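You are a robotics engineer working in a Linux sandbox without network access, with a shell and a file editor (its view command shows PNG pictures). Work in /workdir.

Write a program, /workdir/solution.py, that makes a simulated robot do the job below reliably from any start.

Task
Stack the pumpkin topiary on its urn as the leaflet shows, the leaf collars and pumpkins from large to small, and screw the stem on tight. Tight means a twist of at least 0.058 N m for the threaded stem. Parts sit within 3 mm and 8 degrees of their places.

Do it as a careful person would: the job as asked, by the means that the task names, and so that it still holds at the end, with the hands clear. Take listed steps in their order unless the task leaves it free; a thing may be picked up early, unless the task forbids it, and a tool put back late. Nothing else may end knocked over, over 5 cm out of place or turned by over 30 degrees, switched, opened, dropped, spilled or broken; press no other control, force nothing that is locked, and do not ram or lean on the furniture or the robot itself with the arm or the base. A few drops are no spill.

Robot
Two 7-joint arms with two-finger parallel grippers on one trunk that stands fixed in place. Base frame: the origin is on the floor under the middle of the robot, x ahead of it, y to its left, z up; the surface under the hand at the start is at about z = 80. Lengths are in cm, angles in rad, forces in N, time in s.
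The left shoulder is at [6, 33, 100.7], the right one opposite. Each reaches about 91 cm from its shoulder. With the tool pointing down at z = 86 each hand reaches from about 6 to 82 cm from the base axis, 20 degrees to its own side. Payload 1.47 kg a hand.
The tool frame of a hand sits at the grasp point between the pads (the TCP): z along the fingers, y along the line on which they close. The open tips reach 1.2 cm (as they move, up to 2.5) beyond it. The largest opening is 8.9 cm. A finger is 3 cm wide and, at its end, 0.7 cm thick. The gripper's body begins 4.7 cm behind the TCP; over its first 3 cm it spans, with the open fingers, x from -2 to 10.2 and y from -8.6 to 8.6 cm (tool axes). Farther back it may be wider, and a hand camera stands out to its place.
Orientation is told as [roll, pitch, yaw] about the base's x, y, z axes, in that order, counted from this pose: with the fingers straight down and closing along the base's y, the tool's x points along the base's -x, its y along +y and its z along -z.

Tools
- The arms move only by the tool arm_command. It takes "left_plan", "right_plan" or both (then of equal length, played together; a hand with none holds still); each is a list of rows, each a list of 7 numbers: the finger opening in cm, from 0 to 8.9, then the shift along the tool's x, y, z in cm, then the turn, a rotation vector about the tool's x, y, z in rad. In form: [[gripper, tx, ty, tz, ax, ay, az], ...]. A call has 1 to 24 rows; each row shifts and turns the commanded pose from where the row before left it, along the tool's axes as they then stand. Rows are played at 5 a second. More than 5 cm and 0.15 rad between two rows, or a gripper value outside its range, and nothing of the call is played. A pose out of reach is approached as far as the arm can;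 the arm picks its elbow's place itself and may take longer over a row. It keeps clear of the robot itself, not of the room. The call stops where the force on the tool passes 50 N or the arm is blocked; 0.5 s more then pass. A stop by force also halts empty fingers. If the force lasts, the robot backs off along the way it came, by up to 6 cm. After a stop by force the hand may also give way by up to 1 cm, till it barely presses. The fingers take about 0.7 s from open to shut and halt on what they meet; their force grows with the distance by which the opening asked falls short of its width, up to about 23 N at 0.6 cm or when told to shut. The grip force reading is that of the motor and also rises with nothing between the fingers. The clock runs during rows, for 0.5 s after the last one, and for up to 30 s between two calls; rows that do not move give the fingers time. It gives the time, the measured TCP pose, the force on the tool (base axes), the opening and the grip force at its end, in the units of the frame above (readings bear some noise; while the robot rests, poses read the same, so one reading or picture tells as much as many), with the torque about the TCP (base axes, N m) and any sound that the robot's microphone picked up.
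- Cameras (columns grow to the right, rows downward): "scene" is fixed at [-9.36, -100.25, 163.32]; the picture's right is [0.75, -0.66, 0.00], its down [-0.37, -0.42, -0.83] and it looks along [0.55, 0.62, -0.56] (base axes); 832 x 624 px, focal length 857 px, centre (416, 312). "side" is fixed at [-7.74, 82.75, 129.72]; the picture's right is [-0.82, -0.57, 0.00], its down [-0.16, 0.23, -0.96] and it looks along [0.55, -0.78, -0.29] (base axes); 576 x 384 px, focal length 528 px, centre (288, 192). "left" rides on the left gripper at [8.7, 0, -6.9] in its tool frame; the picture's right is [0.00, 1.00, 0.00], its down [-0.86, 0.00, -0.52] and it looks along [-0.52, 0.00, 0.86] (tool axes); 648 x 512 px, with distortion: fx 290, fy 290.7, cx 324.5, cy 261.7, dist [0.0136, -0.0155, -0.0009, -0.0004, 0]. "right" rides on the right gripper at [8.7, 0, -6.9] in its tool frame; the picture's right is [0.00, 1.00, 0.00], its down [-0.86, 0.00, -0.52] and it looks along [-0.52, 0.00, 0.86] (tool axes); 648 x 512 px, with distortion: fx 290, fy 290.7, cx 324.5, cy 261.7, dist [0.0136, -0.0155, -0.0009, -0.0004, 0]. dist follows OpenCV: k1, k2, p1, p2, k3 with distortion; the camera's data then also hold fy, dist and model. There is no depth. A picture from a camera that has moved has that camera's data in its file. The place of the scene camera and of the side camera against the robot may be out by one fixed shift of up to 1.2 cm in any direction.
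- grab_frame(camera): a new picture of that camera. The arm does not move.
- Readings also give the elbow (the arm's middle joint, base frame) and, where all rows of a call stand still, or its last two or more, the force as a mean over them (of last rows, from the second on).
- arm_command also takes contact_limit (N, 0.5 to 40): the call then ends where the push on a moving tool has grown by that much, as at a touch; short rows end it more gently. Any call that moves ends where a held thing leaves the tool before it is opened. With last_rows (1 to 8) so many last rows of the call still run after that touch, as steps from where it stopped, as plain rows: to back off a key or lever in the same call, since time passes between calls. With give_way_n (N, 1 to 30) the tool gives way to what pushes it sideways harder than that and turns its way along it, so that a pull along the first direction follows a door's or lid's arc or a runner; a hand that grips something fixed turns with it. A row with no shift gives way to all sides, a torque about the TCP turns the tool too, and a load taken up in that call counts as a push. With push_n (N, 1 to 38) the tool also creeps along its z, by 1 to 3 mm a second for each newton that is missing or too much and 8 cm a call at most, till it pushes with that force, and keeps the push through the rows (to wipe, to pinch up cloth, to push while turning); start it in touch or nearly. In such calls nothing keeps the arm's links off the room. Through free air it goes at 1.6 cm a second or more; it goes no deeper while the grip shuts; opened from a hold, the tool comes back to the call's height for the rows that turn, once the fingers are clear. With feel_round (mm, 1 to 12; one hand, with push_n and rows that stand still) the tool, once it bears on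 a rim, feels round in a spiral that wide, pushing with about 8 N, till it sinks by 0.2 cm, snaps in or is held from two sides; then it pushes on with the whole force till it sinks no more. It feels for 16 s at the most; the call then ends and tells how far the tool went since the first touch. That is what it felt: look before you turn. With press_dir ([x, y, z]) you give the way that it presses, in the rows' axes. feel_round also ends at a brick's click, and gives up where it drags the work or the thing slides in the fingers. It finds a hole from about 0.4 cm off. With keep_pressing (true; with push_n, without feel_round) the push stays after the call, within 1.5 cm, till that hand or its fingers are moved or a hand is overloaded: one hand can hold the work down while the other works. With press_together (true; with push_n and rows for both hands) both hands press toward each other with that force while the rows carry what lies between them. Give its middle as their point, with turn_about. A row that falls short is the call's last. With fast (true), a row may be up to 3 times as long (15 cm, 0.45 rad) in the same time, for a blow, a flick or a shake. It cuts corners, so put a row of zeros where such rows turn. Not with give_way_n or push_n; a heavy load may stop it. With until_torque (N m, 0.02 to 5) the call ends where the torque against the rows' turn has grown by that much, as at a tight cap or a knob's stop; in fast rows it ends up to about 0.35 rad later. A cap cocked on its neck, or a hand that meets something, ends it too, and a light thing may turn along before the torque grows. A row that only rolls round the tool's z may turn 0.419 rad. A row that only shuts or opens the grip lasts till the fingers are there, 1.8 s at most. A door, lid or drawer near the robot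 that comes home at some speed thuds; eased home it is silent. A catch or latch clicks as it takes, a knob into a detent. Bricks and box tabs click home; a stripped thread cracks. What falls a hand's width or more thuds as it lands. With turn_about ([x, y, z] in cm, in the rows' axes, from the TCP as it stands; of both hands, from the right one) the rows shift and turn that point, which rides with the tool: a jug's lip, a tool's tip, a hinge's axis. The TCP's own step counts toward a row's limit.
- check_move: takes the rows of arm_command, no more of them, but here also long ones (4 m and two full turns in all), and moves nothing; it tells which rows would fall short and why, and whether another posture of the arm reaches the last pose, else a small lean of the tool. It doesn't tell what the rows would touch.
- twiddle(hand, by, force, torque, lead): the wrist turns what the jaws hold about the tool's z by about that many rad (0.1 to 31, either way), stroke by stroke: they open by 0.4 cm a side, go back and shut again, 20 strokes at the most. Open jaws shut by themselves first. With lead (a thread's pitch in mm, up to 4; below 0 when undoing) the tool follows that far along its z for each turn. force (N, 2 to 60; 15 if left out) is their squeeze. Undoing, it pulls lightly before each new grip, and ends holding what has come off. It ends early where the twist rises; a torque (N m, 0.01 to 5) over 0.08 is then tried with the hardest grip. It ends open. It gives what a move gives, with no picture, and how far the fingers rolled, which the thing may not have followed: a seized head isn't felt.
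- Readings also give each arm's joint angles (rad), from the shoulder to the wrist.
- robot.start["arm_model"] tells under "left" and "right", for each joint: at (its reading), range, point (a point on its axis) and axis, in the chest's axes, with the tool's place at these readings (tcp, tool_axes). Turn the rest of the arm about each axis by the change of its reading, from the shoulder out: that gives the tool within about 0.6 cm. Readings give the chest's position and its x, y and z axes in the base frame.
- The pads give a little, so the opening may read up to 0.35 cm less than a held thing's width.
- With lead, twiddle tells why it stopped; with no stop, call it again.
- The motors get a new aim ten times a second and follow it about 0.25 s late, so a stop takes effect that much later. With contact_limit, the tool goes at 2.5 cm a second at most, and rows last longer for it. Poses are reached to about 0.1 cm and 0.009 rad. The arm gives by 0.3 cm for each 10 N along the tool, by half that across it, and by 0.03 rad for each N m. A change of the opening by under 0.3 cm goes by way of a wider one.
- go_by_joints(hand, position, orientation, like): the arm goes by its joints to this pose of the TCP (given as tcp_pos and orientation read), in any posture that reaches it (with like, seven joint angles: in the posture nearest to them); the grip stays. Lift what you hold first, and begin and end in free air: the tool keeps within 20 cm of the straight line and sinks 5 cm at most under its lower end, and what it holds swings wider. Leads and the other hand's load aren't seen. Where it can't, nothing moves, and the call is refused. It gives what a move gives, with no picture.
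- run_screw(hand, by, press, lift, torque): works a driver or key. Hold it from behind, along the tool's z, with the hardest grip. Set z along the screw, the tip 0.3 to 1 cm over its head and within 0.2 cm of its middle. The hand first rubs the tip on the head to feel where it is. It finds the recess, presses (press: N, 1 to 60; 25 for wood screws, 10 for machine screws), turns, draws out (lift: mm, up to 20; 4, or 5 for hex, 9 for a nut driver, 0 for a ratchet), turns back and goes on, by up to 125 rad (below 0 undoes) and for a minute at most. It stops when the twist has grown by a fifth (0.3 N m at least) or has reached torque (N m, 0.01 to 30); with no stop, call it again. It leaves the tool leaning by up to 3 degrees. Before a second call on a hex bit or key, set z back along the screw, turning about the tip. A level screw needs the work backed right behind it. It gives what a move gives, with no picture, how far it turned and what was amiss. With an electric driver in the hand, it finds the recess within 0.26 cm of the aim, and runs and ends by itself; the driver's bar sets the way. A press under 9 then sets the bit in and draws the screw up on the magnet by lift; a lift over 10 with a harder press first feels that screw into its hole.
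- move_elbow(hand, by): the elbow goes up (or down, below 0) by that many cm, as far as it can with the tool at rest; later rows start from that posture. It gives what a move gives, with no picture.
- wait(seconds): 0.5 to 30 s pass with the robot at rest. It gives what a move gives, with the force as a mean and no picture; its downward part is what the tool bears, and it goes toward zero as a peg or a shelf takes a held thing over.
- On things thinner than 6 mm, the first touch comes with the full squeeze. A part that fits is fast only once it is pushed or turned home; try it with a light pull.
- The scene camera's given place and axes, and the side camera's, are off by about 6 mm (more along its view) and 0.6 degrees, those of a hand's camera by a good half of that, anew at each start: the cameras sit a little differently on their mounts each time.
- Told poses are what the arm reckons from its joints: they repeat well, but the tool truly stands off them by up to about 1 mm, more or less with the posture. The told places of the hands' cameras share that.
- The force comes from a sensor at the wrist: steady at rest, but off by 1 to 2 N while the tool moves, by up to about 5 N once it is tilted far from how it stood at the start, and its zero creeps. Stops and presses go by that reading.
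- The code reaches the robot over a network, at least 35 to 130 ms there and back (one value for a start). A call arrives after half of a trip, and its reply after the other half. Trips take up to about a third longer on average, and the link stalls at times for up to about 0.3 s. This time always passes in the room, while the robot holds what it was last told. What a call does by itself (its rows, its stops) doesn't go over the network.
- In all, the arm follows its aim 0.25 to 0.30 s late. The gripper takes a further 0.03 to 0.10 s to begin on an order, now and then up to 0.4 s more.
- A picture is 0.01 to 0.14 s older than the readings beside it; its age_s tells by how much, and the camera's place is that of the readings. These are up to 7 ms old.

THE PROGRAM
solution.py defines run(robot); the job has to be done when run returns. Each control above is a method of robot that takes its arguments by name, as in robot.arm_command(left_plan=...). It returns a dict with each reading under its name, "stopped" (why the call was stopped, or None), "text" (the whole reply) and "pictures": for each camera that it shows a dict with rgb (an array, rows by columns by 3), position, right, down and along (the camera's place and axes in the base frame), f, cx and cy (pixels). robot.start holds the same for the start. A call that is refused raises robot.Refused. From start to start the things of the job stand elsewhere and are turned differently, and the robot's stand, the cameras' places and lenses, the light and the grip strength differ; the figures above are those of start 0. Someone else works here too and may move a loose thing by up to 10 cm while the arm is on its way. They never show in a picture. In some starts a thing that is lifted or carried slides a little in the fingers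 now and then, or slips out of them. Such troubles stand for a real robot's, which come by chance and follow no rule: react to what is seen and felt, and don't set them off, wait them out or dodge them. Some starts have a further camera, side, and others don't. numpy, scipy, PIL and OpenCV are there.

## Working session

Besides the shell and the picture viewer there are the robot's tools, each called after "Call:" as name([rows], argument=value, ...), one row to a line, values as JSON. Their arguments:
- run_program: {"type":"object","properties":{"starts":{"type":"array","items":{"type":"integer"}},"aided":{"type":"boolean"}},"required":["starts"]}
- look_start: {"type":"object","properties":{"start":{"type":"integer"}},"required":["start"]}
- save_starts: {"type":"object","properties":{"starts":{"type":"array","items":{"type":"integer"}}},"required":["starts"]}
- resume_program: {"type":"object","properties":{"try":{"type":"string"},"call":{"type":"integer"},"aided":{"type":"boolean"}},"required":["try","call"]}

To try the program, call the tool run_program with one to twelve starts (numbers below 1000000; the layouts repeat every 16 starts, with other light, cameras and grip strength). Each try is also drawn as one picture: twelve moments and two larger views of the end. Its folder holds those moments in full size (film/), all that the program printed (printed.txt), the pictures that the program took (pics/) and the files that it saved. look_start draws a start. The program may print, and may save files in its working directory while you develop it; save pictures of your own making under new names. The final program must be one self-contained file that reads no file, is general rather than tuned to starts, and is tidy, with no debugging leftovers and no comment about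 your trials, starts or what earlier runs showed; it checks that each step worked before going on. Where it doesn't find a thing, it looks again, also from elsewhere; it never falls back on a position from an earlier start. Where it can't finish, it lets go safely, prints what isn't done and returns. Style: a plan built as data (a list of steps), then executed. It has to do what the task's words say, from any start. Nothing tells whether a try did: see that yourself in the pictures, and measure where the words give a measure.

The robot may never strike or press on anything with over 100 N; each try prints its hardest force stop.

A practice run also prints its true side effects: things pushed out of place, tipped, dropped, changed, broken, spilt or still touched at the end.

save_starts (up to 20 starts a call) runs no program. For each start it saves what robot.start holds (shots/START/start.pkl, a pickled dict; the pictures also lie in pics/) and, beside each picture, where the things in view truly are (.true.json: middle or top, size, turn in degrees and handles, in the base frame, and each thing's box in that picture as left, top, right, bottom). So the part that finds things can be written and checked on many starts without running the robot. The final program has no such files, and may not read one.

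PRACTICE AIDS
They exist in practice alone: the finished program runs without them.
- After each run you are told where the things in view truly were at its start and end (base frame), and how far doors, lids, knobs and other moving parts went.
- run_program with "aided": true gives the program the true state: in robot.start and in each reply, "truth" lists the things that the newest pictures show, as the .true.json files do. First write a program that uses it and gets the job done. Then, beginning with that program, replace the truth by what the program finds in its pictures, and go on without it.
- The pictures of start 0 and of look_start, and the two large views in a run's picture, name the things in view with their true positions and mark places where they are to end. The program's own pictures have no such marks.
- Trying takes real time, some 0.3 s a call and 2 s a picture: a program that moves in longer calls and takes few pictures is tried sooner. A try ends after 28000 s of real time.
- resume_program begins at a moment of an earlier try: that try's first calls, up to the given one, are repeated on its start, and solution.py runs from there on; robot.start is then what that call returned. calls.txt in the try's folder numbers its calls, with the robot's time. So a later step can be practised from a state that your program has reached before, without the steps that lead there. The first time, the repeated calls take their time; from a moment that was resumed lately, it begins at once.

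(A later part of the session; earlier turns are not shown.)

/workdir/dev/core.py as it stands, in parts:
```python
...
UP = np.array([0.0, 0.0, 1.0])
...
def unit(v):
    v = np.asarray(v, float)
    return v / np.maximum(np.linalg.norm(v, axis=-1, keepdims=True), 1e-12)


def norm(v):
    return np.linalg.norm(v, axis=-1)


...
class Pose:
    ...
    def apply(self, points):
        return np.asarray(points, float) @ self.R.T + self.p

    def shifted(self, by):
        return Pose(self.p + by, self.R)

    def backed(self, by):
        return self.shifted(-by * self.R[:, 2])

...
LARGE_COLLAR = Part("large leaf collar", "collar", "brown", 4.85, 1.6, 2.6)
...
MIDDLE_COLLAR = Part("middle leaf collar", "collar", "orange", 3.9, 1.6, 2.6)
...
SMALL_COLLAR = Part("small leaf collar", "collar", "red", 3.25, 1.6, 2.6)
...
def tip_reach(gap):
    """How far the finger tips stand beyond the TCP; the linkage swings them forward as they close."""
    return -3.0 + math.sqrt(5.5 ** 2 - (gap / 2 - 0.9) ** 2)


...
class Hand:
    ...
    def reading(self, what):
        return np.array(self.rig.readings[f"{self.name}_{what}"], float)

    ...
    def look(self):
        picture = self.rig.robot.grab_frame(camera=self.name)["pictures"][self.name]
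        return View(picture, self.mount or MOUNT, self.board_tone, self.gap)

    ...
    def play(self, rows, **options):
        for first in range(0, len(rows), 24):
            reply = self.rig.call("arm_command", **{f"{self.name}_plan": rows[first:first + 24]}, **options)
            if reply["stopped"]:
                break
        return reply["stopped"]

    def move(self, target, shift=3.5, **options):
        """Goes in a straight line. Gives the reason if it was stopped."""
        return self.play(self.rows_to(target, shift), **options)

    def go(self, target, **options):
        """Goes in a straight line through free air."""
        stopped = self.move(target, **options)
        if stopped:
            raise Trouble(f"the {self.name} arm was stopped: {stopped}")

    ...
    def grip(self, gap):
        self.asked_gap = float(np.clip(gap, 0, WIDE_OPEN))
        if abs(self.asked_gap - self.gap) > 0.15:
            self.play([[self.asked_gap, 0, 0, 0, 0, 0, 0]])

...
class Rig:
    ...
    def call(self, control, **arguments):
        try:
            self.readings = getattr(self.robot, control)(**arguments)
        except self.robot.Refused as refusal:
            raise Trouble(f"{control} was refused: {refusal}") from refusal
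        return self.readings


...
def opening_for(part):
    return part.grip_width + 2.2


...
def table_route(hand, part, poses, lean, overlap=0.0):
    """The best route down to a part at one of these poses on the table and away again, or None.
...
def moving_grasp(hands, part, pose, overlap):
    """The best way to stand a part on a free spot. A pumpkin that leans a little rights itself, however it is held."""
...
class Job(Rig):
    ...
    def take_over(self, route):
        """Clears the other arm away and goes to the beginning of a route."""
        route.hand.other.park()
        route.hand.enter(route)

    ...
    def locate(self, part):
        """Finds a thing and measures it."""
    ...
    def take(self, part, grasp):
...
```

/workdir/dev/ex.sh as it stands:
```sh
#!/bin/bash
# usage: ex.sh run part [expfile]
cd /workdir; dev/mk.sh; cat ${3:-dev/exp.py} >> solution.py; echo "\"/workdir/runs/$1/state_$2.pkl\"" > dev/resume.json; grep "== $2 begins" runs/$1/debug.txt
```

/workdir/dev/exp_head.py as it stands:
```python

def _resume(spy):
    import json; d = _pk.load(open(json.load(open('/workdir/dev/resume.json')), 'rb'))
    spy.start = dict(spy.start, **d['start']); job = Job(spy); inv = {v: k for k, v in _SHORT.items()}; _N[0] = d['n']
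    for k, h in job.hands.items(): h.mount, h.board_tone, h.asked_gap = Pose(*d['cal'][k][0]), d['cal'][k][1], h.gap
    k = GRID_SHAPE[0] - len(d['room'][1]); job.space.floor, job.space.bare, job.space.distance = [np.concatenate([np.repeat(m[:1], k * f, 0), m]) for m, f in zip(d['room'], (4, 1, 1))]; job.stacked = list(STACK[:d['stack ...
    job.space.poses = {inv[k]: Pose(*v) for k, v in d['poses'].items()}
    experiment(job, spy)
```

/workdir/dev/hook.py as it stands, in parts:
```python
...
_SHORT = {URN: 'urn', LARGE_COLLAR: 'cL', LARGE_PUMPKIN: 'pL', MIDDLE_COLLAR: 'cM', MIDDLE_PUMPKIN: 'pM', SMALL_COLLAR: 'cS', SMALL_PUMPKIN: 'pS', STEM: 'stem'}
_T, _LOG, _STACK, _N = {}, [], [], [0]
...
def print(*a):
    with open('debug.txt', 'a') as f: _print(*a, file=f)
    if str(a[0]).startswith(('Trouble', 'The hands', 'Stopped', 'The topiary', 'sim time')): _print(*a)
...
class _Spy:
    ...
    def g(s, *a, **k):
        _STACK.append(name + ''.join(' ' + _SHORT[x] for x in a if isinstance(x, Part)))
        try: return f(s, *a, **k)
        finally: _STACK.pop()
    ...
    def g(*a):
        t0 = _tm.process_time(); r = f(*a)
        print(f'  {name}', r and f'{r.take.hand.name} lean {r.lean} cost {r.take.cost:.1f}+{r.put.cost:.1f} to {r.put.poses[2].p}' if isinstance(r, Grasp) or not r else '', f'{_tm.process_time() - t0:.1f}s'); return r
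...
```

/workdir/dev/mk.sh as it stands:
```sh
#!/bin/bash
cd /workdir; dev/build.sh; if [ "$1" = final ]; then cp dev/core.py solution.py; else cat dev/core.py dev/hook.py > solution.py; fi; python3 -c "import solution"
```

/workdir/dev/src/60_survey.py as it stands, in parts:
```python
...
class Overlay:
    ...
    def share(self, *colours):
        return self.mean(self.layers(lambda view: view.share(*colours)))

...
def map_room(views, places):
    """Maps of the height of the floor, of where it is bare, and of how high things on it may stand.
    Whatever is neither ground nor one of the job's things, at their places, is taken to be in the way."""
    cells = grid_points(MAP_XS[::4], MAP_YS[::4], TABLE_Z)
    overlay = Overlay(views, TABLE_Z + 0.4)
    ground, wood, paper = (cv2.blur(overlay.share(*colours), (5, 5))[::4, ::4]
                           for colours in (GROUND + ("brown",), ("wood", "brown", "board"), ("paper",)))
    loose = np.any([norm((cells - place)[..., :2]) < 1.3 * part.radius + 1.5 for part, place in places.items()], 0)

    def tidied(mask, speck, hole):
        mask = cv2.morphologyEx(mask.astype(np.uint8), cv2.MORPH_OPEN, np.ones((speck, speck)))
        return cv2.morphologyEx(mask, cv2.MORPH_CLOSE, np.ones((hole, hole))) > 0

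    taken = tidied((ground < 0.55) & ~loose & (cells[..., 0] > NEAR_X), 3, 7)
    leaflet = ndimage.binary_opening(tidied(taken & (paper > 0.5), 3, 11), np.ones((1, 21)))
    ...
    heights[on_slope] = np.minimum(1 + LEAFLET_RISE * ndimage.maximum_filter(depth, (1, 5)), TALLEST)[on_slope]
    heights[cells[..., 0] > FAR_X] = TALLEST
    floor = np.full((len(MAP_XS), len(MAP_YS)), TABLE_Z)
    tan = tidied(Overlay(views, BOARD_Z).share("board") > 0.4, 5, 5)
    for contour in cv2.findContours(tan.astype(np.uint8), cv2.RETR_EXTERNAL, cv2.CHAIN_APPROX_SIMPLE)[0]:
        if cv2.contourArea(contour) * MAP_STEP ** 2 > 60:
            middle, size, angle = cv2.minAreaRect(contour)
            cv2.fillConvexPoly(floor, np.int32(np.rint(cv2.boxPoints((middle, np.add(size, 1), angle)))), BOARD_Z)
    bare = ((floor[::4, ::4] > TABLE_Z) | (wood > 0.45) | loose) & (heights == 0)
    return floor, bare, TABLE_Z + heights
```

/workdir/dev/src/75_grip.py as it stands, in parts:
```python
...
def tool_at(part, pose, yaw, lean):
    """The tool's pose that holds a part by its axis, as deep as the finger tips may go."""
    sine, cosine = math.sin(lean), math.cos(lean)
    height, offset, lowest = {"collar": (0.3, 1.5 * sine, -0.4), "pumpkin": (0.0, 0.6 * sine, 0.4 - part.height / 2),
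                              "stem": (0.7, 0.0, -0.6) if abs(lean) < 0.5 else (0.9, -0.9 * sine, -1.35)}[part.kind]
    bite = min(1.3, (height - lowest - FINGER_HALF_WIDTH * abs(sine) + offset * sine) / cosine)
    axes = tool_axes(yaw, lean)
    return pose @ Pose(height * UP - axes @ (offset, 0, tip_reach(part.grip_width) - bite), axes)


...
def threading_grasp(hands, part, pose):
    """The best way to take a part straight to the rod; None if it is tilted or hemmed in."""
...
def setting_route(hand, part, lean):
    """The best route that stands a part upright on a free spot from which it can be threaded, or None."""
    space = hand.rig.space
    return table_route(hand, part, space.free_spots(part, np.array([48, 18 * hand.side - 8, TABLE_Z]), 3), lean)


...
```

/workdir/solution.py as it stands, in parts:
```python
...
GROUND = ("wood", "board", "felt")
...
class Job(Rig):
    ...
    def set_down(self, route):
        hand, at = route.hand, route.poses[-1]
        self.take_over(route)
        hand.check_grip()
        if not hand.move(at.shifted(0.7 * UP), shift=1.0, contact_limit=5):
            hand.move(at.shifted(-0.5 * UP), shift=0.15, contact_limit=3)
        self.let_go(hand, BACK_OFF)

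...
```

View /workdir/dev/v.jpg

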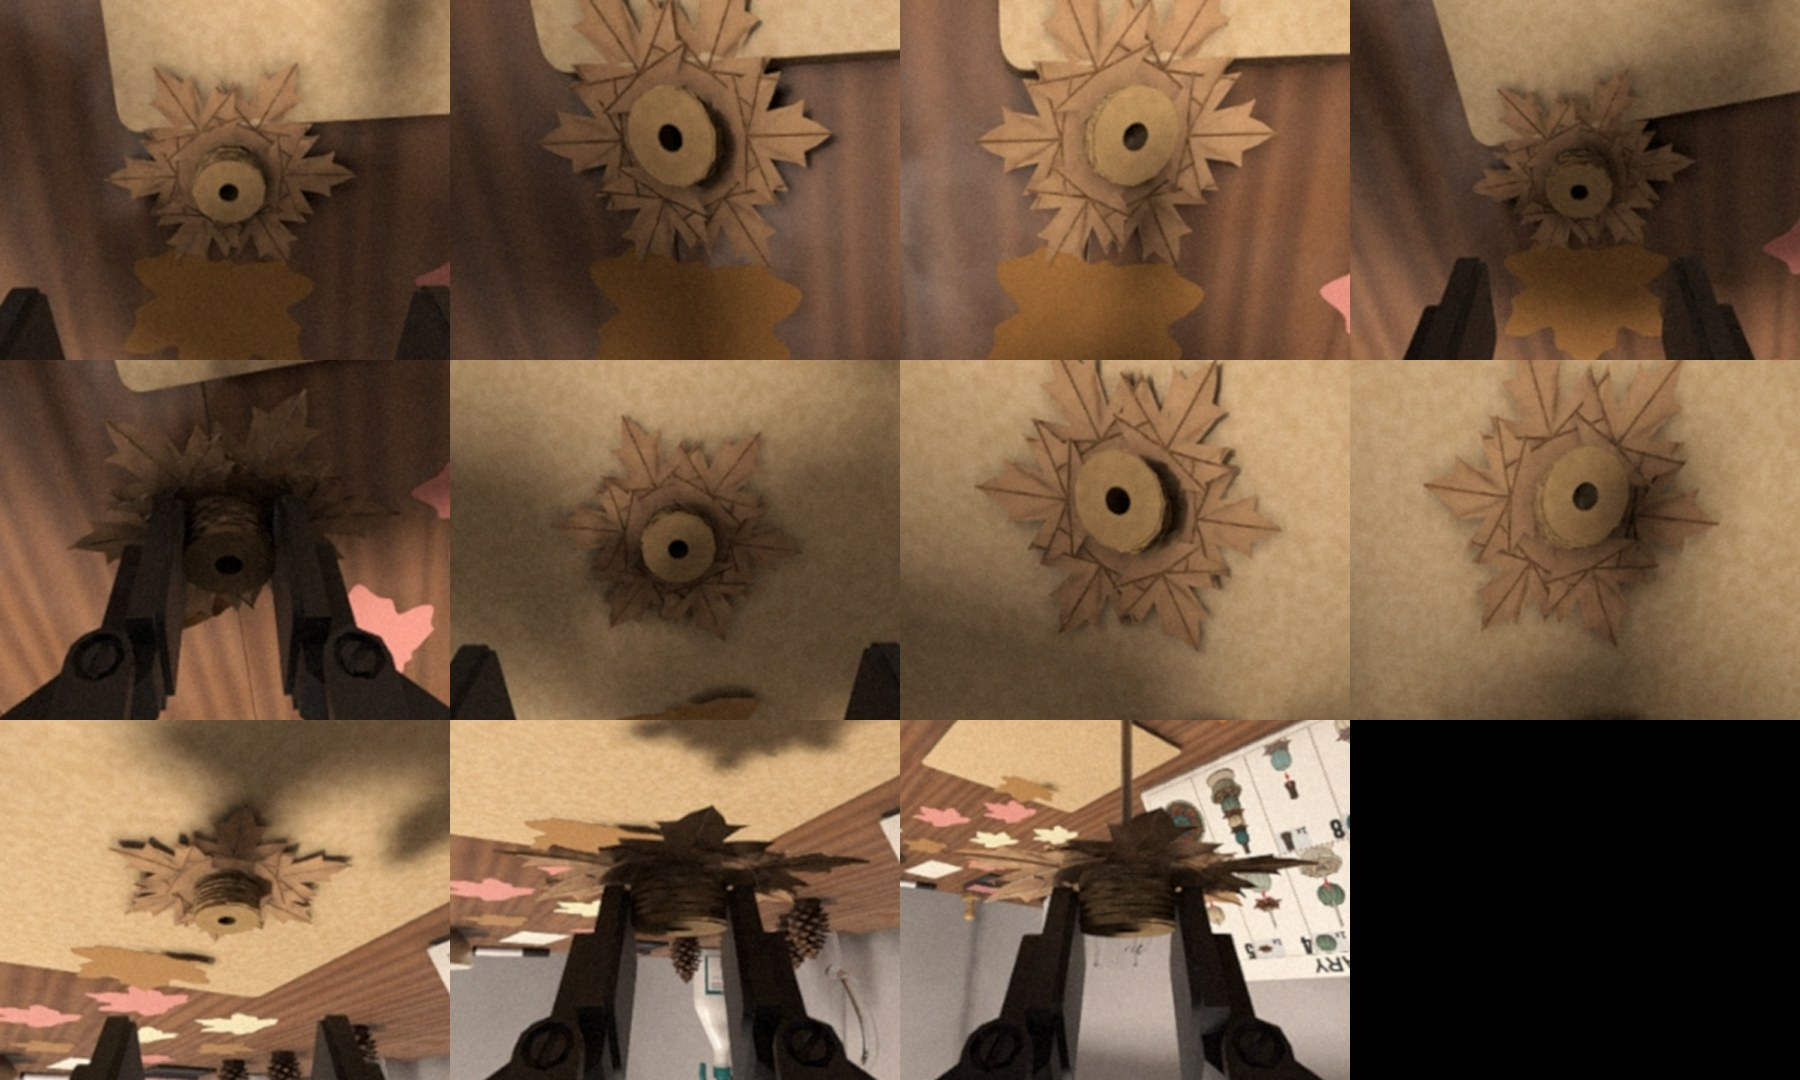

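```bash
cd /workdir && cp dev/exp_head.py dev/exp_leaf.py && cat >> dev/exp_leaf.py <<'E'
def leaf(job, tag, near=(51, -52)):
    d = job.robot.grab_frame(camera='scene'); L = [t for t in d['truth'] if t['name'].startswith('fabric')]
    t = min(L, key=lambda t: norm(np.array(t['centre'][:2]) - near)); c = _T['cL']
    print('LEAF', tag, t['centre'], np.array([v for k, v in t.items() if 'corner' in k][0])[:, 2] if any('corner' in k for k in t) else t, 'collar', c['centre'], c['tilt'], c['yaw'])
    return t, d['pictures']['scene']
def grasp_only(job, part, grasp):
    hand, (away, near, at) = grasp.take.hand, grasp.take.poses
    hand.grip(opening_for(part)); job.take_over(grasp.take)
    hand.go(near, shift=1.0, contact_limit=6); hand.move(at, shift=0.4, contact_limit=5)
    return hand, at
E
cp dev/exp_leaf.py dev/exp_leaf_head.py; cat >> dev/exp_leaf.py <<'E'
def experiment(job, spy):
    part = LARGE_COLLAR
    pose = job.locate(part); g = moving_grasp(job.hands.values(), part, pose, 0)
    t, _ = leaf(job, 'start'); print(t)
    hand, at = grasp_only(job, part, g); leaf(job, 'down'); print(hand.reading('force'))
    hand.grip(0); leaf(job, 'gripped'); print(hand.reading('force'))
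    d = unit((_T['cL']['centre'] - np.array(t['centre'])) * (1, 1, 0))
    hand.go(at.shifted(0.15 * UP), shift=0.05); leaf(job, 'up 0.15')
    for k in range(1, 4):
        hand.go(at.shifted(0.15 * UP + k * 0.7 * (d + 0.2 * UP)), shift=0.15); leaf(job, f'slid {k}'); hand.look()
    p = hand.pose
    for z in (1, 2, 4):
        hand.go(p.shifted(z * UP), shift=0.2); leaf(job, f'up {z}'); hand.look()
E
dev/ex.sh 031_start61 cL dev/exp_leaf.py
```

```text
== cL begins after call 54
```

Call:
resume_program(try="runs/031_start61", call=54, aided=true)

```text
start 61: the program ran to its end; ended at 123 s after 36 calls; force stops 0; side effects: leaf brown was pushed out of place; tp collar brown is still touched; picture: runs/032_start61/film.png
truly, at the start (base frame, cm): topiary urn middle [46.8, -4.8, 91.5], turned 83.0 degrees; leaf collar middle [51.9, -45.0, 81.2], turned -28.0 degrees; large topiary pumpkin middle [44.0, 23.8, 82.6], turned 97.0 degrees; leaf collar middle [66.2, -9.3, 80.8], turned -13.0 degrees; middle-sized topiary pumpkin middle [76.3, 18.7, 81.9], turned 54.0 degrees; leaf collar middle [45.6, -24.5, 81.4], turned 44.0 degrees; small topiary pumpkin middle [55.0, 2.1, 81.6], turned 170.0 degrees; threaded stem middle [63.5, 1.4, 81.7], turned -115.0 degrees; mini pumpkin middle [51.7, 38.0, 83.6], turned 118.0 degrees; topiary pumpkin board middle [56.0, 17.6, 80.4], turned -87.0 degrees; mini pumpkin middle [58.0, 39.5, 83.6], turned -5.0 degrees; wooden crate middle [55.0, 46.0, 85.5], turned 0.0 degrees; tall foam gourd middle [57.0, 46.7, 87.5], turned -76.0 degrees; topiary collar board middle [58.8, -30.6, 80.4], turned -87.0 degrees; mini pumpkin middle [72.7, 38.0, 83.6], turned -47.0 degrees
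truly, at the end (base frame, cm): topiary urn middle [46.8, -4.8, 91.5], turned 83.0 degrees; leaf collar middle [52.1, -42.7, 85.5], turned -29.0 degrees; large topiary pumpkin middle [44.0, 23.8, 82.6], turned 97.0 degrees; leaf collar middle [66.2, -9.3, 80.8], turned -13.0 degrees; middle-sized topiary pumpkin middle [76.3, 18.7, 81.9], turned 54.0 degrees; leaf collar middle [45.5, -23.7, 81.1], turned 56.0 degrees; small topiary pumpkin middle [55.0, 2.1, 81.6], turned 170.0 degrees; threaded stem middle [63.5, 1.4, 81.7], turned -115.0 degrees; fabric maple leaf middle [51.1, -47.9, 82.2], its own corners [[55.1, -46.2, 81.6], [48.1, -46.5, 84.9], [46.3, -49.4, 82.1], [54.5, -50.1, 80.0]], 94% lying open; fabric maple leaf middle [65.2, -50.2, 80.0], its own corners [[66.9, -54.2, 80.0], [67.3, -46.4, 80.0], [62.9, -45.8, 80.0], [62.4, -54.3, 80.0]], 100% lying open; topiary collar board middle [59.0, -29.6, 80.4], turned -89.0 degrees; fabric maple leaf middle [58.2, -60.1, 80.0], its own corners [[58.4, -64.5, 80.0], [61.6, -57.2, 80.0], [57.6, -55.1, 80.0], [54.2, -63.0, 80.0]], 100% lying open; fabric maple leaf middle [76.7, -53.5, 80.0], its own corners [[78.8, -57.4, 80.0], [78.5, -49.5, 80.0], [74.0, -49.4, 80.0], [74.3, -57.9, 80.0]], 100% lying open; fabric maple leaf middle [69.7, -63.7, 80.0], its own corners [[70.2, -68.1, 80.0], [72.9, -60.7, 80.0], [68.8, -58.8, 80.0], [65.8, -66.8, 80.0]], 100% lying open; large pine cone middle [87.5, -48.4, 83.1], turned 0.0 degrees; mini pumpkin middle [51.7, 38.0, 83.6], turned 118.0 degrees
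truly, parts that move: lantern door turns from 0 (shut) to 120 (open) degrees: 0 at the start, 0 to 0 on the way, 0 at the end; middle bench drawer slides from 0 (shut) to 360 (open) mm: 0 at the start, 0 to 0 on the way, 0 at the end
sim time 122.9 calls 90 pics 9 cpu 3
```

```bash
cd /workdir && cat runs/032_start61/debug.txt | cut -c1-600
```

```text
  #62 measured cL [ 51.97 -45.07  81.17] tilt 8 fit 1.00 | err [ 0.07 -0.07 -0.03] tilt 10
  moving_grasp right lean 0.0 cost 1.9+1.8 to [ 61.   -29.    83.79] 1.1s
LEAF start [51.5, -51.3, 80.0] [80. 80. 80. 80.] collar [51.9, -45.0, 81.2] 10 -28.0
{'name': 'fabric maple leaf', 'centre': [51.5, -51.3, 80.0], 'corners': [[47.8, -48.9, 80.0], [46.9, -53.3, 80.0], [55.4, -54.4, 80.0], [55.6, -49.9, 80.0]], 'top_z': 80.1, 'own_corners': [[55.6, -49.9, 80.0], [47.8, -48.9, 80.0], [46.9, -53.3, 80.0], [55.4, -54.4, 80.0]], 'lies_open': 1.0}
LEAF down [51.5, -51.3, 80.0] [80.2 80.  80.  80. ] collar [51.9, -45.0, 81.2] 10 -28.0
[-0.4  0.2  1. ]
LEAF gripped [51.5, -51.2, 80.1] [80.3 80.  80.  80.1] collar [52.0, -45.0, 81.2] 10 -28.0
[-2.   0.   3.9]
LEAF up 0.15 [51.5, -51.1, 80.1] [80.3 80.  80.  80.1] collar [52.0, -44.9, 81.2] 10 -29.0
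LEAF slid 1 [51.7, -50.5, 80.1] [80.3 80.  80.  80.2] collar [52.0, -44.2, 81.3] 10 -28.0
LEAF slid 2 [51.8, -49.9, 80.2] [80.4 80.  80.  80.4] collar [52.1, -43.5, 81.4] 10 -28.0
LEAF slid 3 [51.7, -49.1, 80.2] [80.5 80.  80.  80.2] collar [52.1, -42.7, 81.6] 10 -29.0
LEAF up 1 [51.6, -48.9, 80.5] [81.7 80.2 80.  80.2] collar [52.1, -42.7, 82.6] 10 -29.0
LEAF up 2 [51.4, -48.6, 81.0] [82.7 80.6 80.  80.6] collar [52.1, -42.7, 83.6] 10 -29.0
LEAF up 4 [51.1, -47.9, 82.2] [81.6 84.9 82.1 80. ] collar [52.1, -42.7, 85.5] 10 -29.0
sim time 122.9 calls 90 pics 9 cpu 3
```

```bash
cd /workdir && cp dev/exp_leaf_head.py dev/exp_leaf.py; cat >> dev/exp_leaf.py <<'E'
def experiment(job, spy):
    part = LARGE_COLLAR
    pose = job.locate(part); g = moving_grasp(job.hands.values(), part, pose, 0)
    g.take.poses[2] = g.take.poses[2].backed(0.5)
    t, _ = leaf(job, 'start')
    hand, at = grasp_only(job, part, g); leaf(job, 'down'); print(hand.reading('force'))
    for gap in (3.4, 2.9, 2.55, 0):
        hand.grip(gap); leaf(job, f'grip {gap}'); print(hand.reading('force'), hand.gap)
    for z in (0.2, 0.5, 1, 2):
        hand.go(at.shifted(z * UP), shift=0.1); leaf(job, f'up {z}')
    hand.look()
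    p = hand.pose; down = p.R.T @ -UP
    job.call('wait', seconds=5); leaf(job, 'waited')
    for a in (1, -1):
        hand.play([[0, 0, 0, 0, *(a * 0.1 * down).tolist()]] * 3 + [[0, 0, 0, 0, *(-a * 0.1 * down).tolist()]] * 3); leaf(job, f'twist {a}')
    for amp in (1, 3):
        hand.play([[0, *(-amp * down).tolist(), 0, 0, 0], [0, *(amp * down).tolist(), 0, 0, 0]] * 4); leaf(job, f'bob {amp}')
    hand.go(at.shifted(0.1 * UP), shift=0.3); leaf(job, 'down again')
    hand.go(p, shift=0.2); leaf(job, 'up again'); hand.look()
E
dev/ex.sh 031_start61 cL dev/exp_leaf.py
```

```text
== cL begins after call 54
```

Call:
resume_program(try="runs/031_start61", call=54, aided=true)

```text
start 61: the program ran to its end; ended at 142 s after 46 calls; force stops 0; side effects: tp collar brown is still touched; picture: runs/033_start61/film.png
truly, at the start (base frame, cm): topiary urn middle [46.8, -4.8, 91.5], turned 83.0 degrees; leaf collar middle [51.9, -45.0, 81.2], turned -28.0 degrees; large topiary pumpkin middle [44.0, 23.8, 82.6], turned 97.0 degrees; leaf collar middle [66.2, -9.3, 80.8], turned -13.0 degrees; middle-sized topiary pumpkin middle [76.3, 18.7, 81.9], turned 54.0 degrees; leaf collar middle [45.6, -24.5, 81.4], turned 44.0 degrees; small topiary pumpkin middle [55.0, 2.1, 81.6], turned 170.0 degrees; threaded stem middle [63.5, 1.4, 81.7], turned -115.0 degrees; mini pumpkin middle [51.7, 38.0, 83.6], turned 118.0 degrees; topiary pumpkin board middle [56.0, 17.6, 80.4], turned -87.0 degrees; mini pumpkin middle [58.0, 39.5, 83.6], turned -5.0 degrees; wooden crate middle [55.0, 46.0, 85.5], turned 0.0 degrees; tall foam gourd middle [57.0, 46.7, 87.5], turned -76.0 degrees; topiary collar board middle [58.8, -30.6, 80.4], turned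 -87.0 degrees; mini pumpkin middle [72.7, 38.0, 83.6], turned -47.0 degrees
truly, at the end (base frame, cm): topiary urn middle [46.8, -4.8, 91.5], turned 83.0 degrees; leaf collar middle [51.9, -45.2, 83.1], turned -28.0 degrees; large topiary pumpkin middle [44.0, 23.8, 82.6], turned 97.0 degrees; leaf collar middle [66.2, -9.3, 80.8], turned -13.0 degrees; middle-sized topiary pumpkin middle [76.3, 18.7, 81.9], turned 54.0 degrees; leaf collar middle [45.6, -24.5, 81.4], turned 44.0 degrees; small topiary pumpkin middle [55.0, 2.1, 81.6], turned 170.0 degrees; threaded stem middle [63.5, 1.4, 81.7], turned -115.0 degrees; fabric maple leaf middle [51.3, -51.1, 80.7], its own corners [[55.4, -49.6, 80.1], [47.9, -49.0, 82.1], [46.7, -52.9, 80.7], [55.1, -54.1, 80.0]], 100% lying open; fabric maple leaf middle [65.2, -50.2, 80.0], its own corners [[66.9, -54.2, 80.0], [67.3, -46.4, 80.0], [62.9, -45.8, 80.0], [62.4, -54.3, 80.0]], 100% lying open; fabric maple leaf middle [58.2, -60.1, 80.0], its own corners [[58.4, -64.5, 80.0], [61.6, -57.2, 80.0], [57.6, -55.1, 80.0], [54.2, -63.0, 80.0]], 100% lying open; topiary collar board middle [58.8, -30.6, 80.4], turned -87.0 degrees; fabric maple leaf middle [69.7, -63.7, 80.0], its own corners [[70.2, -68.1, 80.0], [72.9, -60.7, 80.0], [68.8, -58.8, 80.0], [65.8, -66.8, 80.0]], 100% lying open; fabric maple leaf middle [76.7, -53.5, 80.0], its own corners [[78.8, -57.4, 80.0], [78.5, -49.5, 80.0], [74.0, -49.4, 80.0], [74.3, -57.9, 80.0]], 100% lying open; large pine cone middle [87.5, -48.4, 83.1], turned 0.0 degrees; fabric maple leaf middle [81.5, -66.9, 80.0], its own corners [[78.2, -64.0, 80.0], [81.2, -71.3, 80.0], [85.5, -69.8, 80.0], [82.2, -61.9, 80.0]], 100% lying open
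truly, parts that move: middle bench drawer slides from 0 (shut) to 360 (open) mm: 0 at the start, 0 to 0 on the way, 0 at the end
sim time 141.7 calls 100 pics 5 cpu 4
```

```bash
cd /workdir && cat runs/033_start61/debug.txt | cut -c1-200
```

```text
  #62 measured cL [ 51.99 -45.06  81.18] tilt 9 fit 1.00 | err [ 0.09 -0.06 -0.02] tilt 10
  moving_grasp right lean 0.0 cost 1.9+1.8 to [ 61.   -29.    83.79] 1.3s
LEAF start [51.5, -51.3, 80.0] [80. 80. 80. 80.] collar [51.9, -45.0, 81.2] 10 -28.0
LEAF down [51.5, -51.3, 80.0] [80. 80. 80. 80.] collar [51.9, -45.0, 81.2] 10 -28.0
[-0.2  0.1  0.7]
LEAF grip 3.4 [51.5, -51.3, 80.0] [80. 80. 80. 80.] collar [51.9, -45.0, 81.2] 10 -28.0
[-0.5  0.2  0.5] 3.43
LEAF grip 2.9 [51.5, -51.3, 80.0] [80. 80. 80. 80.] collar [51.9, -45.0, 81.2] 10 -28.0
[-0.5  0.1  0.5] 2.9
LEAF grip 2.55 [51.5, -51.4, 80.0] [80. 80. 80. 80.] collar [52.1, -45.0, 81.2] 10 -28.0
[-0.7  0.1  0.5] 2.61
LEAF grip 0 [51.5, -51.4, 80.0] [80. 80. 80. 80.] collar [52.1, -45.0, 81.2] 10 -28.0
[-0.6  0.1  0.5] 2.61
LEAF up 0.2 [51.5, -51.4, 80.0] [80. 80. 80. 80.] collar [51.8, -45.2, 81.3] 10 -28.0
LEAF up 0.5 [51.5, -51.4, 80.0] [80. 80. 80. 80.] collar [52.0, -45.1, 81.6] 10 -28.0
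LEAF up 1 [51.5, -51.4, 80.0] [80. 80. 80. 80.] collar [51.9, -45.2, 82.2] 10 -28.0
LEAF up 2 [51.5, -51.4, 80.0] [80. 80. 80. 80.] collar [51.9, -45.2, 83.1] 10 -28.0
LEAF waited [51.5, -51.4, 80.0] [80. 80. 80. 80.] collar [51.9, -45.2, 83.1] 10 -28.0
LEAF twist 1 [51.5, -51.4, 80.0] [80. 80. 80. 80.] collar [51.9, -45.2, 83.0] 10 -28.0
LEAF twist -1 [51.5, -51.4, 80.0] [80. 80. 80. 80.] collar [51.9, -45.2, 83.1] 10 -28.0
LEAF bob 1 [51.5, -51.4, 80.0] [80. 80. 80. 80.] collar [51.9, -45.2, 83.1] 10 -28.0
LEAF bob 3 [51.5, -51.4, 80.0] [80. 80. 80. 80.] collar [51.9, -45.2, 83.1] 10 -28.0
LEAF down again [51.5, -51.4, 80.0] [80. 80. 80. 80.] collar [51.9, -45.2, 81.2] 10 -28.0
LEAF up again [51.3, -51.1, 80.7] [82.1 80.7 80.  80.1] collar [51.9, -45.2, 83.1] 10 -28.0
sim time 141.7 calls 100 pics 5 cpu 4
```

```bash
cd /workdir; cp dev/exp_leaf_head.py dev/exp_leaf.py; cat >> dev/exp_leaf.py <<'E'
def experiment(job, spy):
    hand = job.hands['right']
    for part in (LARGE_COLLAR, MIDDLE_COLLAR, SMALL_COLLAR):
        for lean in (0.66, 0.0):
            pose = job.locate(part); pose = Pose(pose.p + (pose.axis - UP) * 0.45 * part.height, np.eye(3))
            route = table_route(hand, part, [pose], lean); away, near, at = route.poses
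            hand.grip(3.4); job.take_over(route); hand.go(near, shift=1.0); hand.go(at.shifted(0.6 * UP), shift=0.3)
            out = []; f0 = hand.reading('force')[2]
            for k in range(16):
                hand.play([[3.4, *(at.R.T @ -UP * 0.06).tolist(), 0, 0, 0]] + [[3.4, 0, 0, 0, 0, 0, 0]] * 2)
                tip = hand.pose.apply([(x, s * 1.8, tip_reach(3.4)) for x in (-1.5, 1.5) for s in (-1, 1)])[:, 2].min()
                f = hand.reading('force')[2] - f0; out.append(f'{tip - pose.p[2]:.2f}:{f:.1f}')
                if f > 3: break
            print('TOUCH', _SHORT[part], lean, 'measured z %.2f' % pose.p[2], 'true', _T[_SHORT[part]]['centre'][2], *out)
            hand.go(away)
E
dev/ex.sh 031_start49 cL dev/exp_leaf.py
```

```text
== cL begins after call 56
```

Call:
resume_program(try="runs/031_start49", call=56, aided=true)

```text
start 49: the program ran to its end; ended at 333 s after 160 calls; force stops 0; side effects: none; picture: runs/034_start49/film.png
truly, at the start (base frame, cm): topiary urn middle [51.3, -15.2, 91.5], turned -156.0 degrees; leaf collar middle [56.9, -51.1, 81.7], turned 33.0 degrees; large topiary pumpkin middle [62.3, 10.8, 83.1], turned -72.0 degrees; leaf collar middle [64.0, -30.1, 81.7], turned -133.0 degrees; middle-sized topiary pumpkin middle [64.5, -0.2, 82.8], turned 70.0 degrees; leaf collar middle [50.6, -39.4, 81.7], turned 104.0 degrees; small topiary pumpkin middle [76.3, 9.2, 81.6], turned -101.0 degrees; threaded stem middle [54.2, -30.9, 82.6], turned 44.0 degrees; mini pumpkin middle [56.7, 28.0, 83.6], turned 118.0 degrees; topiary pumpkin board middle [61.1, 4.7, 80.4], turned -84.0 degrees; mini pumpkin middle [63.0, 29.5, 83.6], turned -5.0 degrees; wooden crate middle [60.0, 36.0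, 85.5], turned 0.0 degrees; tall foam gourd middle [62.0, 36.7, 87.5], turned -76.0 degrees
truly, at the end (base frame, cm): topiary urn middle [51.3, -15.2, 91.5], turned -156.0 degrees; leaf collar middle [56.8, -51.0, 81.7], turned 33.0 degrees; large topiary pumpkin middle [62.3, 10.8, 83.1], turned -72.0 degrees; leaf collar middle [63.9, -30.1, 81.7], turned -133.0 degrees; middle-sized topiary pumpkin middle [64.5, -0.2, 82.8], turned 70.0 degrees; leaf collar middle [50.5, -39.4, 81.7], turned 104.0 degrees; small topiary pumpkin middle [76.3, 9.2, 81.6], turned -101.0 degrees; threaded stem middle [54.2, -30.9, 82.6], turned 44.0 degrees; topiary collar board middle [61.7, -41.0, 80.4], turned -94.0 degrees; fabric maple leaf middle [56.5, -61.3, 80.0], its own corners [[60.6, -59.9, 80.0], [52.8, -58.9, 80.0], [51.9, -63.3, 80.0], [60.4, -64.4, 80.0]], 100% lying open; fabric maple leaf middle [70.2, -60.2, 80.0], its own corners [[71.9, -64.2, 80.0], [72.3, -56.4, 80.0], [67.9, -55.8, 80.0], [67.4, -64.3, 80.0]], 100% lying open; middle bench drawer middle [45.7, -19.0, 66.9], slid to 0.0 (shut 0.0, open 36.0); fabric maple leaf middle [63.2, -70.1, 80.0], its own corners [[63.4, -74.5, 80.0], [66.6, -67.2, 80.0], [62.6, -65.1, 80.0], [59.2, -73.0, 80.0]], 100% lying open; fabric maple leaf middle [81.7, -63.5, 80.0], its own corners [[83.8, -67.4, 80.0], [83.5, -59.5, 80.0], [79.0, -59.4, 80.0], [79.3, -67.9, 80.0]], 100% lying open; fabric maple leaf middle [74.7, -73.7, 80.0], its own corners [[75.2, -78.1, 80.0], [77.9, -70.7, 80.0], [73.8, -68.8, 80.0], [70.8, -76.8, 80.0]], 100% lying open; topiary leaflet middle [88.6, -17.7, 93.3], turned -91.0 degrees
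truly, parts that move: middle bench drawer slides from 0 (shut) to 360 (open) mm: 0 at the start, 0 to 0 on the way, 0 at the end; right bench drawer slides from 0 (shut) to 360 (open) mm: 0 at the start, 0 to 0 on the way, 0 at the end
sim time 333.4 calls 216 pics 18 cpu 11
```

```bash
cd /workdir && grep TOUCH runs/034_start49/debug.txt | cut -c1-260; grep -h "measured c" runs/029*/debug.txt runs/031*/debug.txt runs/018*/debug.txt | grep -v "fit 0.[0-5]" | sed 's/.*measured \(c.\).* tilt \([0-9]*\) fit.*err \[\(.*\)\] tilt \([0-9]*\)/\1 \2 \3 \4/' | awk '{k=($6>4)?"tilted":"flat"; n[k]++; s[k]+=$5; q[k]+=$5*$5; t[k]+=$2-$6; tt[k]+=($2-$6)^2; if($5<mn[k])mn[k]=$5; if($5>mx[k])mx[k]=$5} END{for(k in n) print k,n[k],"z bias",s[k]/n[k],"sd",sqrt(q[k]/n[k]-(s[k]/n[k])^2),"min",mn[k],"max",mx[k],"tilt bias",t[k]/n[k],"rms",sqrt(tt[k]/n[k])}'
```

```text
TOUCH cL 0.66 measured z 81.62 true 81.7 0.17:0.1 0.08:0.1 0.08:-0.1 -0.01:0.0 -0.11:0.1 -0.10:0.1 -0.22:0.3 -0.31:0.2 -0.30:0.2 -0.35:1.9 -0.35:2.8 -0.36:4.3
TOUCH cL 0.0 measured z 81.66 true 81.7 0.23:-0.2 0.10:-0.2 0.11:-0.2 0.01:0.0 -0.09:-0.3 -0.08:-0.1 -0.21:-0.1 -0.20:0.0 -0.30:0.1 -0.32:1.8 -0.32:2.1 -0.33:4.0
TOUCH cM 0.66 measured z 81.56 true 81.7 0.15:-0.1 0.06:-0.3 0.06:-0.3 -0.01:-0.3 -0.13:-0.1 -0.13:-0.2 -0.25:-0.1 -0.31:-0.1 -0.31:0.1 -0.33:4.7
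TOUCH cM 0.0 measured z 81.59 true 81.7 0.15:-0.1 0.16:-0.2 0.05:-0.3 -0.04:-0.1 -0.03:0.0 -0.13:0.0 -0.20:-0.1 -0.29:0.0 -0.28:-0.1 -0.30:5.0
TOUCH cS 0.66 measured z 81.57 true 81.7 0.14:0.0 0.14:0.1 0.02:0.1 -0.07:0.1 -0.07:-0.1 -0.18:0.0 -0.29:0.0 -0.28:0.1 -0.36:0.0 -0.39:2.1 -0.39:2.5 -0.41:4.8
TOUCH cS 0.0 measured z 81.56 true 81.7 0.20:-0.2 0.21:-0.3 0.09:-0.2 0.10:-0.3 -0.02:-0.3 -0.12:-0.1 -0.11:-0.2 -0.21:-0.1 -0.21:-0.2 -0.31:-0.3 -0.34:1.8 -0.34:2.0 -0.35:4.5
flat 58 z bias -0.0751724 sd 0.0474974 min -0.16 max 0.04 tilt bias 1.93103 rms 2.24377
tilted 24 z bias -0.0495833 sd 0.0463213 min -0.16 max 0.03 tilt bias -0.958333 rms 1.45774
```

```bash
cd /workdir && python3 - <<'E'
p='dev/src/75_grip.py'; s=open(p).read()
s=s.replace('''    """The tool's pose that holds a part by its axis, as deep as the finger tips may go."""''','''    """The tool's pose that holds a part by its axis, as deep as the finger tips may go. They stay clear of a collar's
    leaves: pressed down, these would catch in a fabric leaf under them."""''')
s=s.replace('"collar": (0.3, 1.5 * sine, -0.4)','"collar": (0.6, 1.5 * sine, -0.1)')
open(p,'w').write(s)
p='dev/src/60_survey.py'; s=open(p).read()
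s=s.replace('''    ground, wood, paper = (cv2.blur(overlay.share(*colours), (5, 5))[::4, ::4]
                           for colours in (GROUND + ("brown",), ("wood", "brown", "board"), ("paper",)))''','''    ground, wood, felt, paper = (cv2.blur(overlay.share(*colours), (5, 5))[::4, ::4]
                                 for colours in (GROUND + ("brown",), ("wood", "brown", "board"), ("felt",), ("paper",)))''')
s=s.replace("(wood > 0.45) | loose) & (heights == 0)","(wood > 0.45) | (loose & (felt < 0.5))) & (heights == 0)")
open(p,'w').write(s)
E
dev/mk.sh; cat > dev/exp_first.py <<'E'

def _leaves(job):
    d = job.robot.grab_frame(camera='scene'); return [np.array(t['centre']) for t in d['truth'] if t['name'].startswith('fabric')]
def _first(job):
    part = LARGE_COLLAR
    for k in range(1):
        pose = job.locate(part); g = threading_grasp(job.hands.values(), part, pose) or moving_grasp(job.hands.values(), part, pose, 0)
        hand = g.take.hand; grip = hand.grip
        def grip2(gap): f = hand.reading('force'); grip(gap); gap or print('sim time forces', f, hand.reading('force'), 'lean', g.lean)
        hand.grip = grip2
        job.take(part, g)
        job.set_down(setting_route(hand, part, g.lean))
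PLAN = [PLAN[0], ('x', _first)]
E
cat dev/exp_first.py >> solution.py
```

```text
(no output)
```

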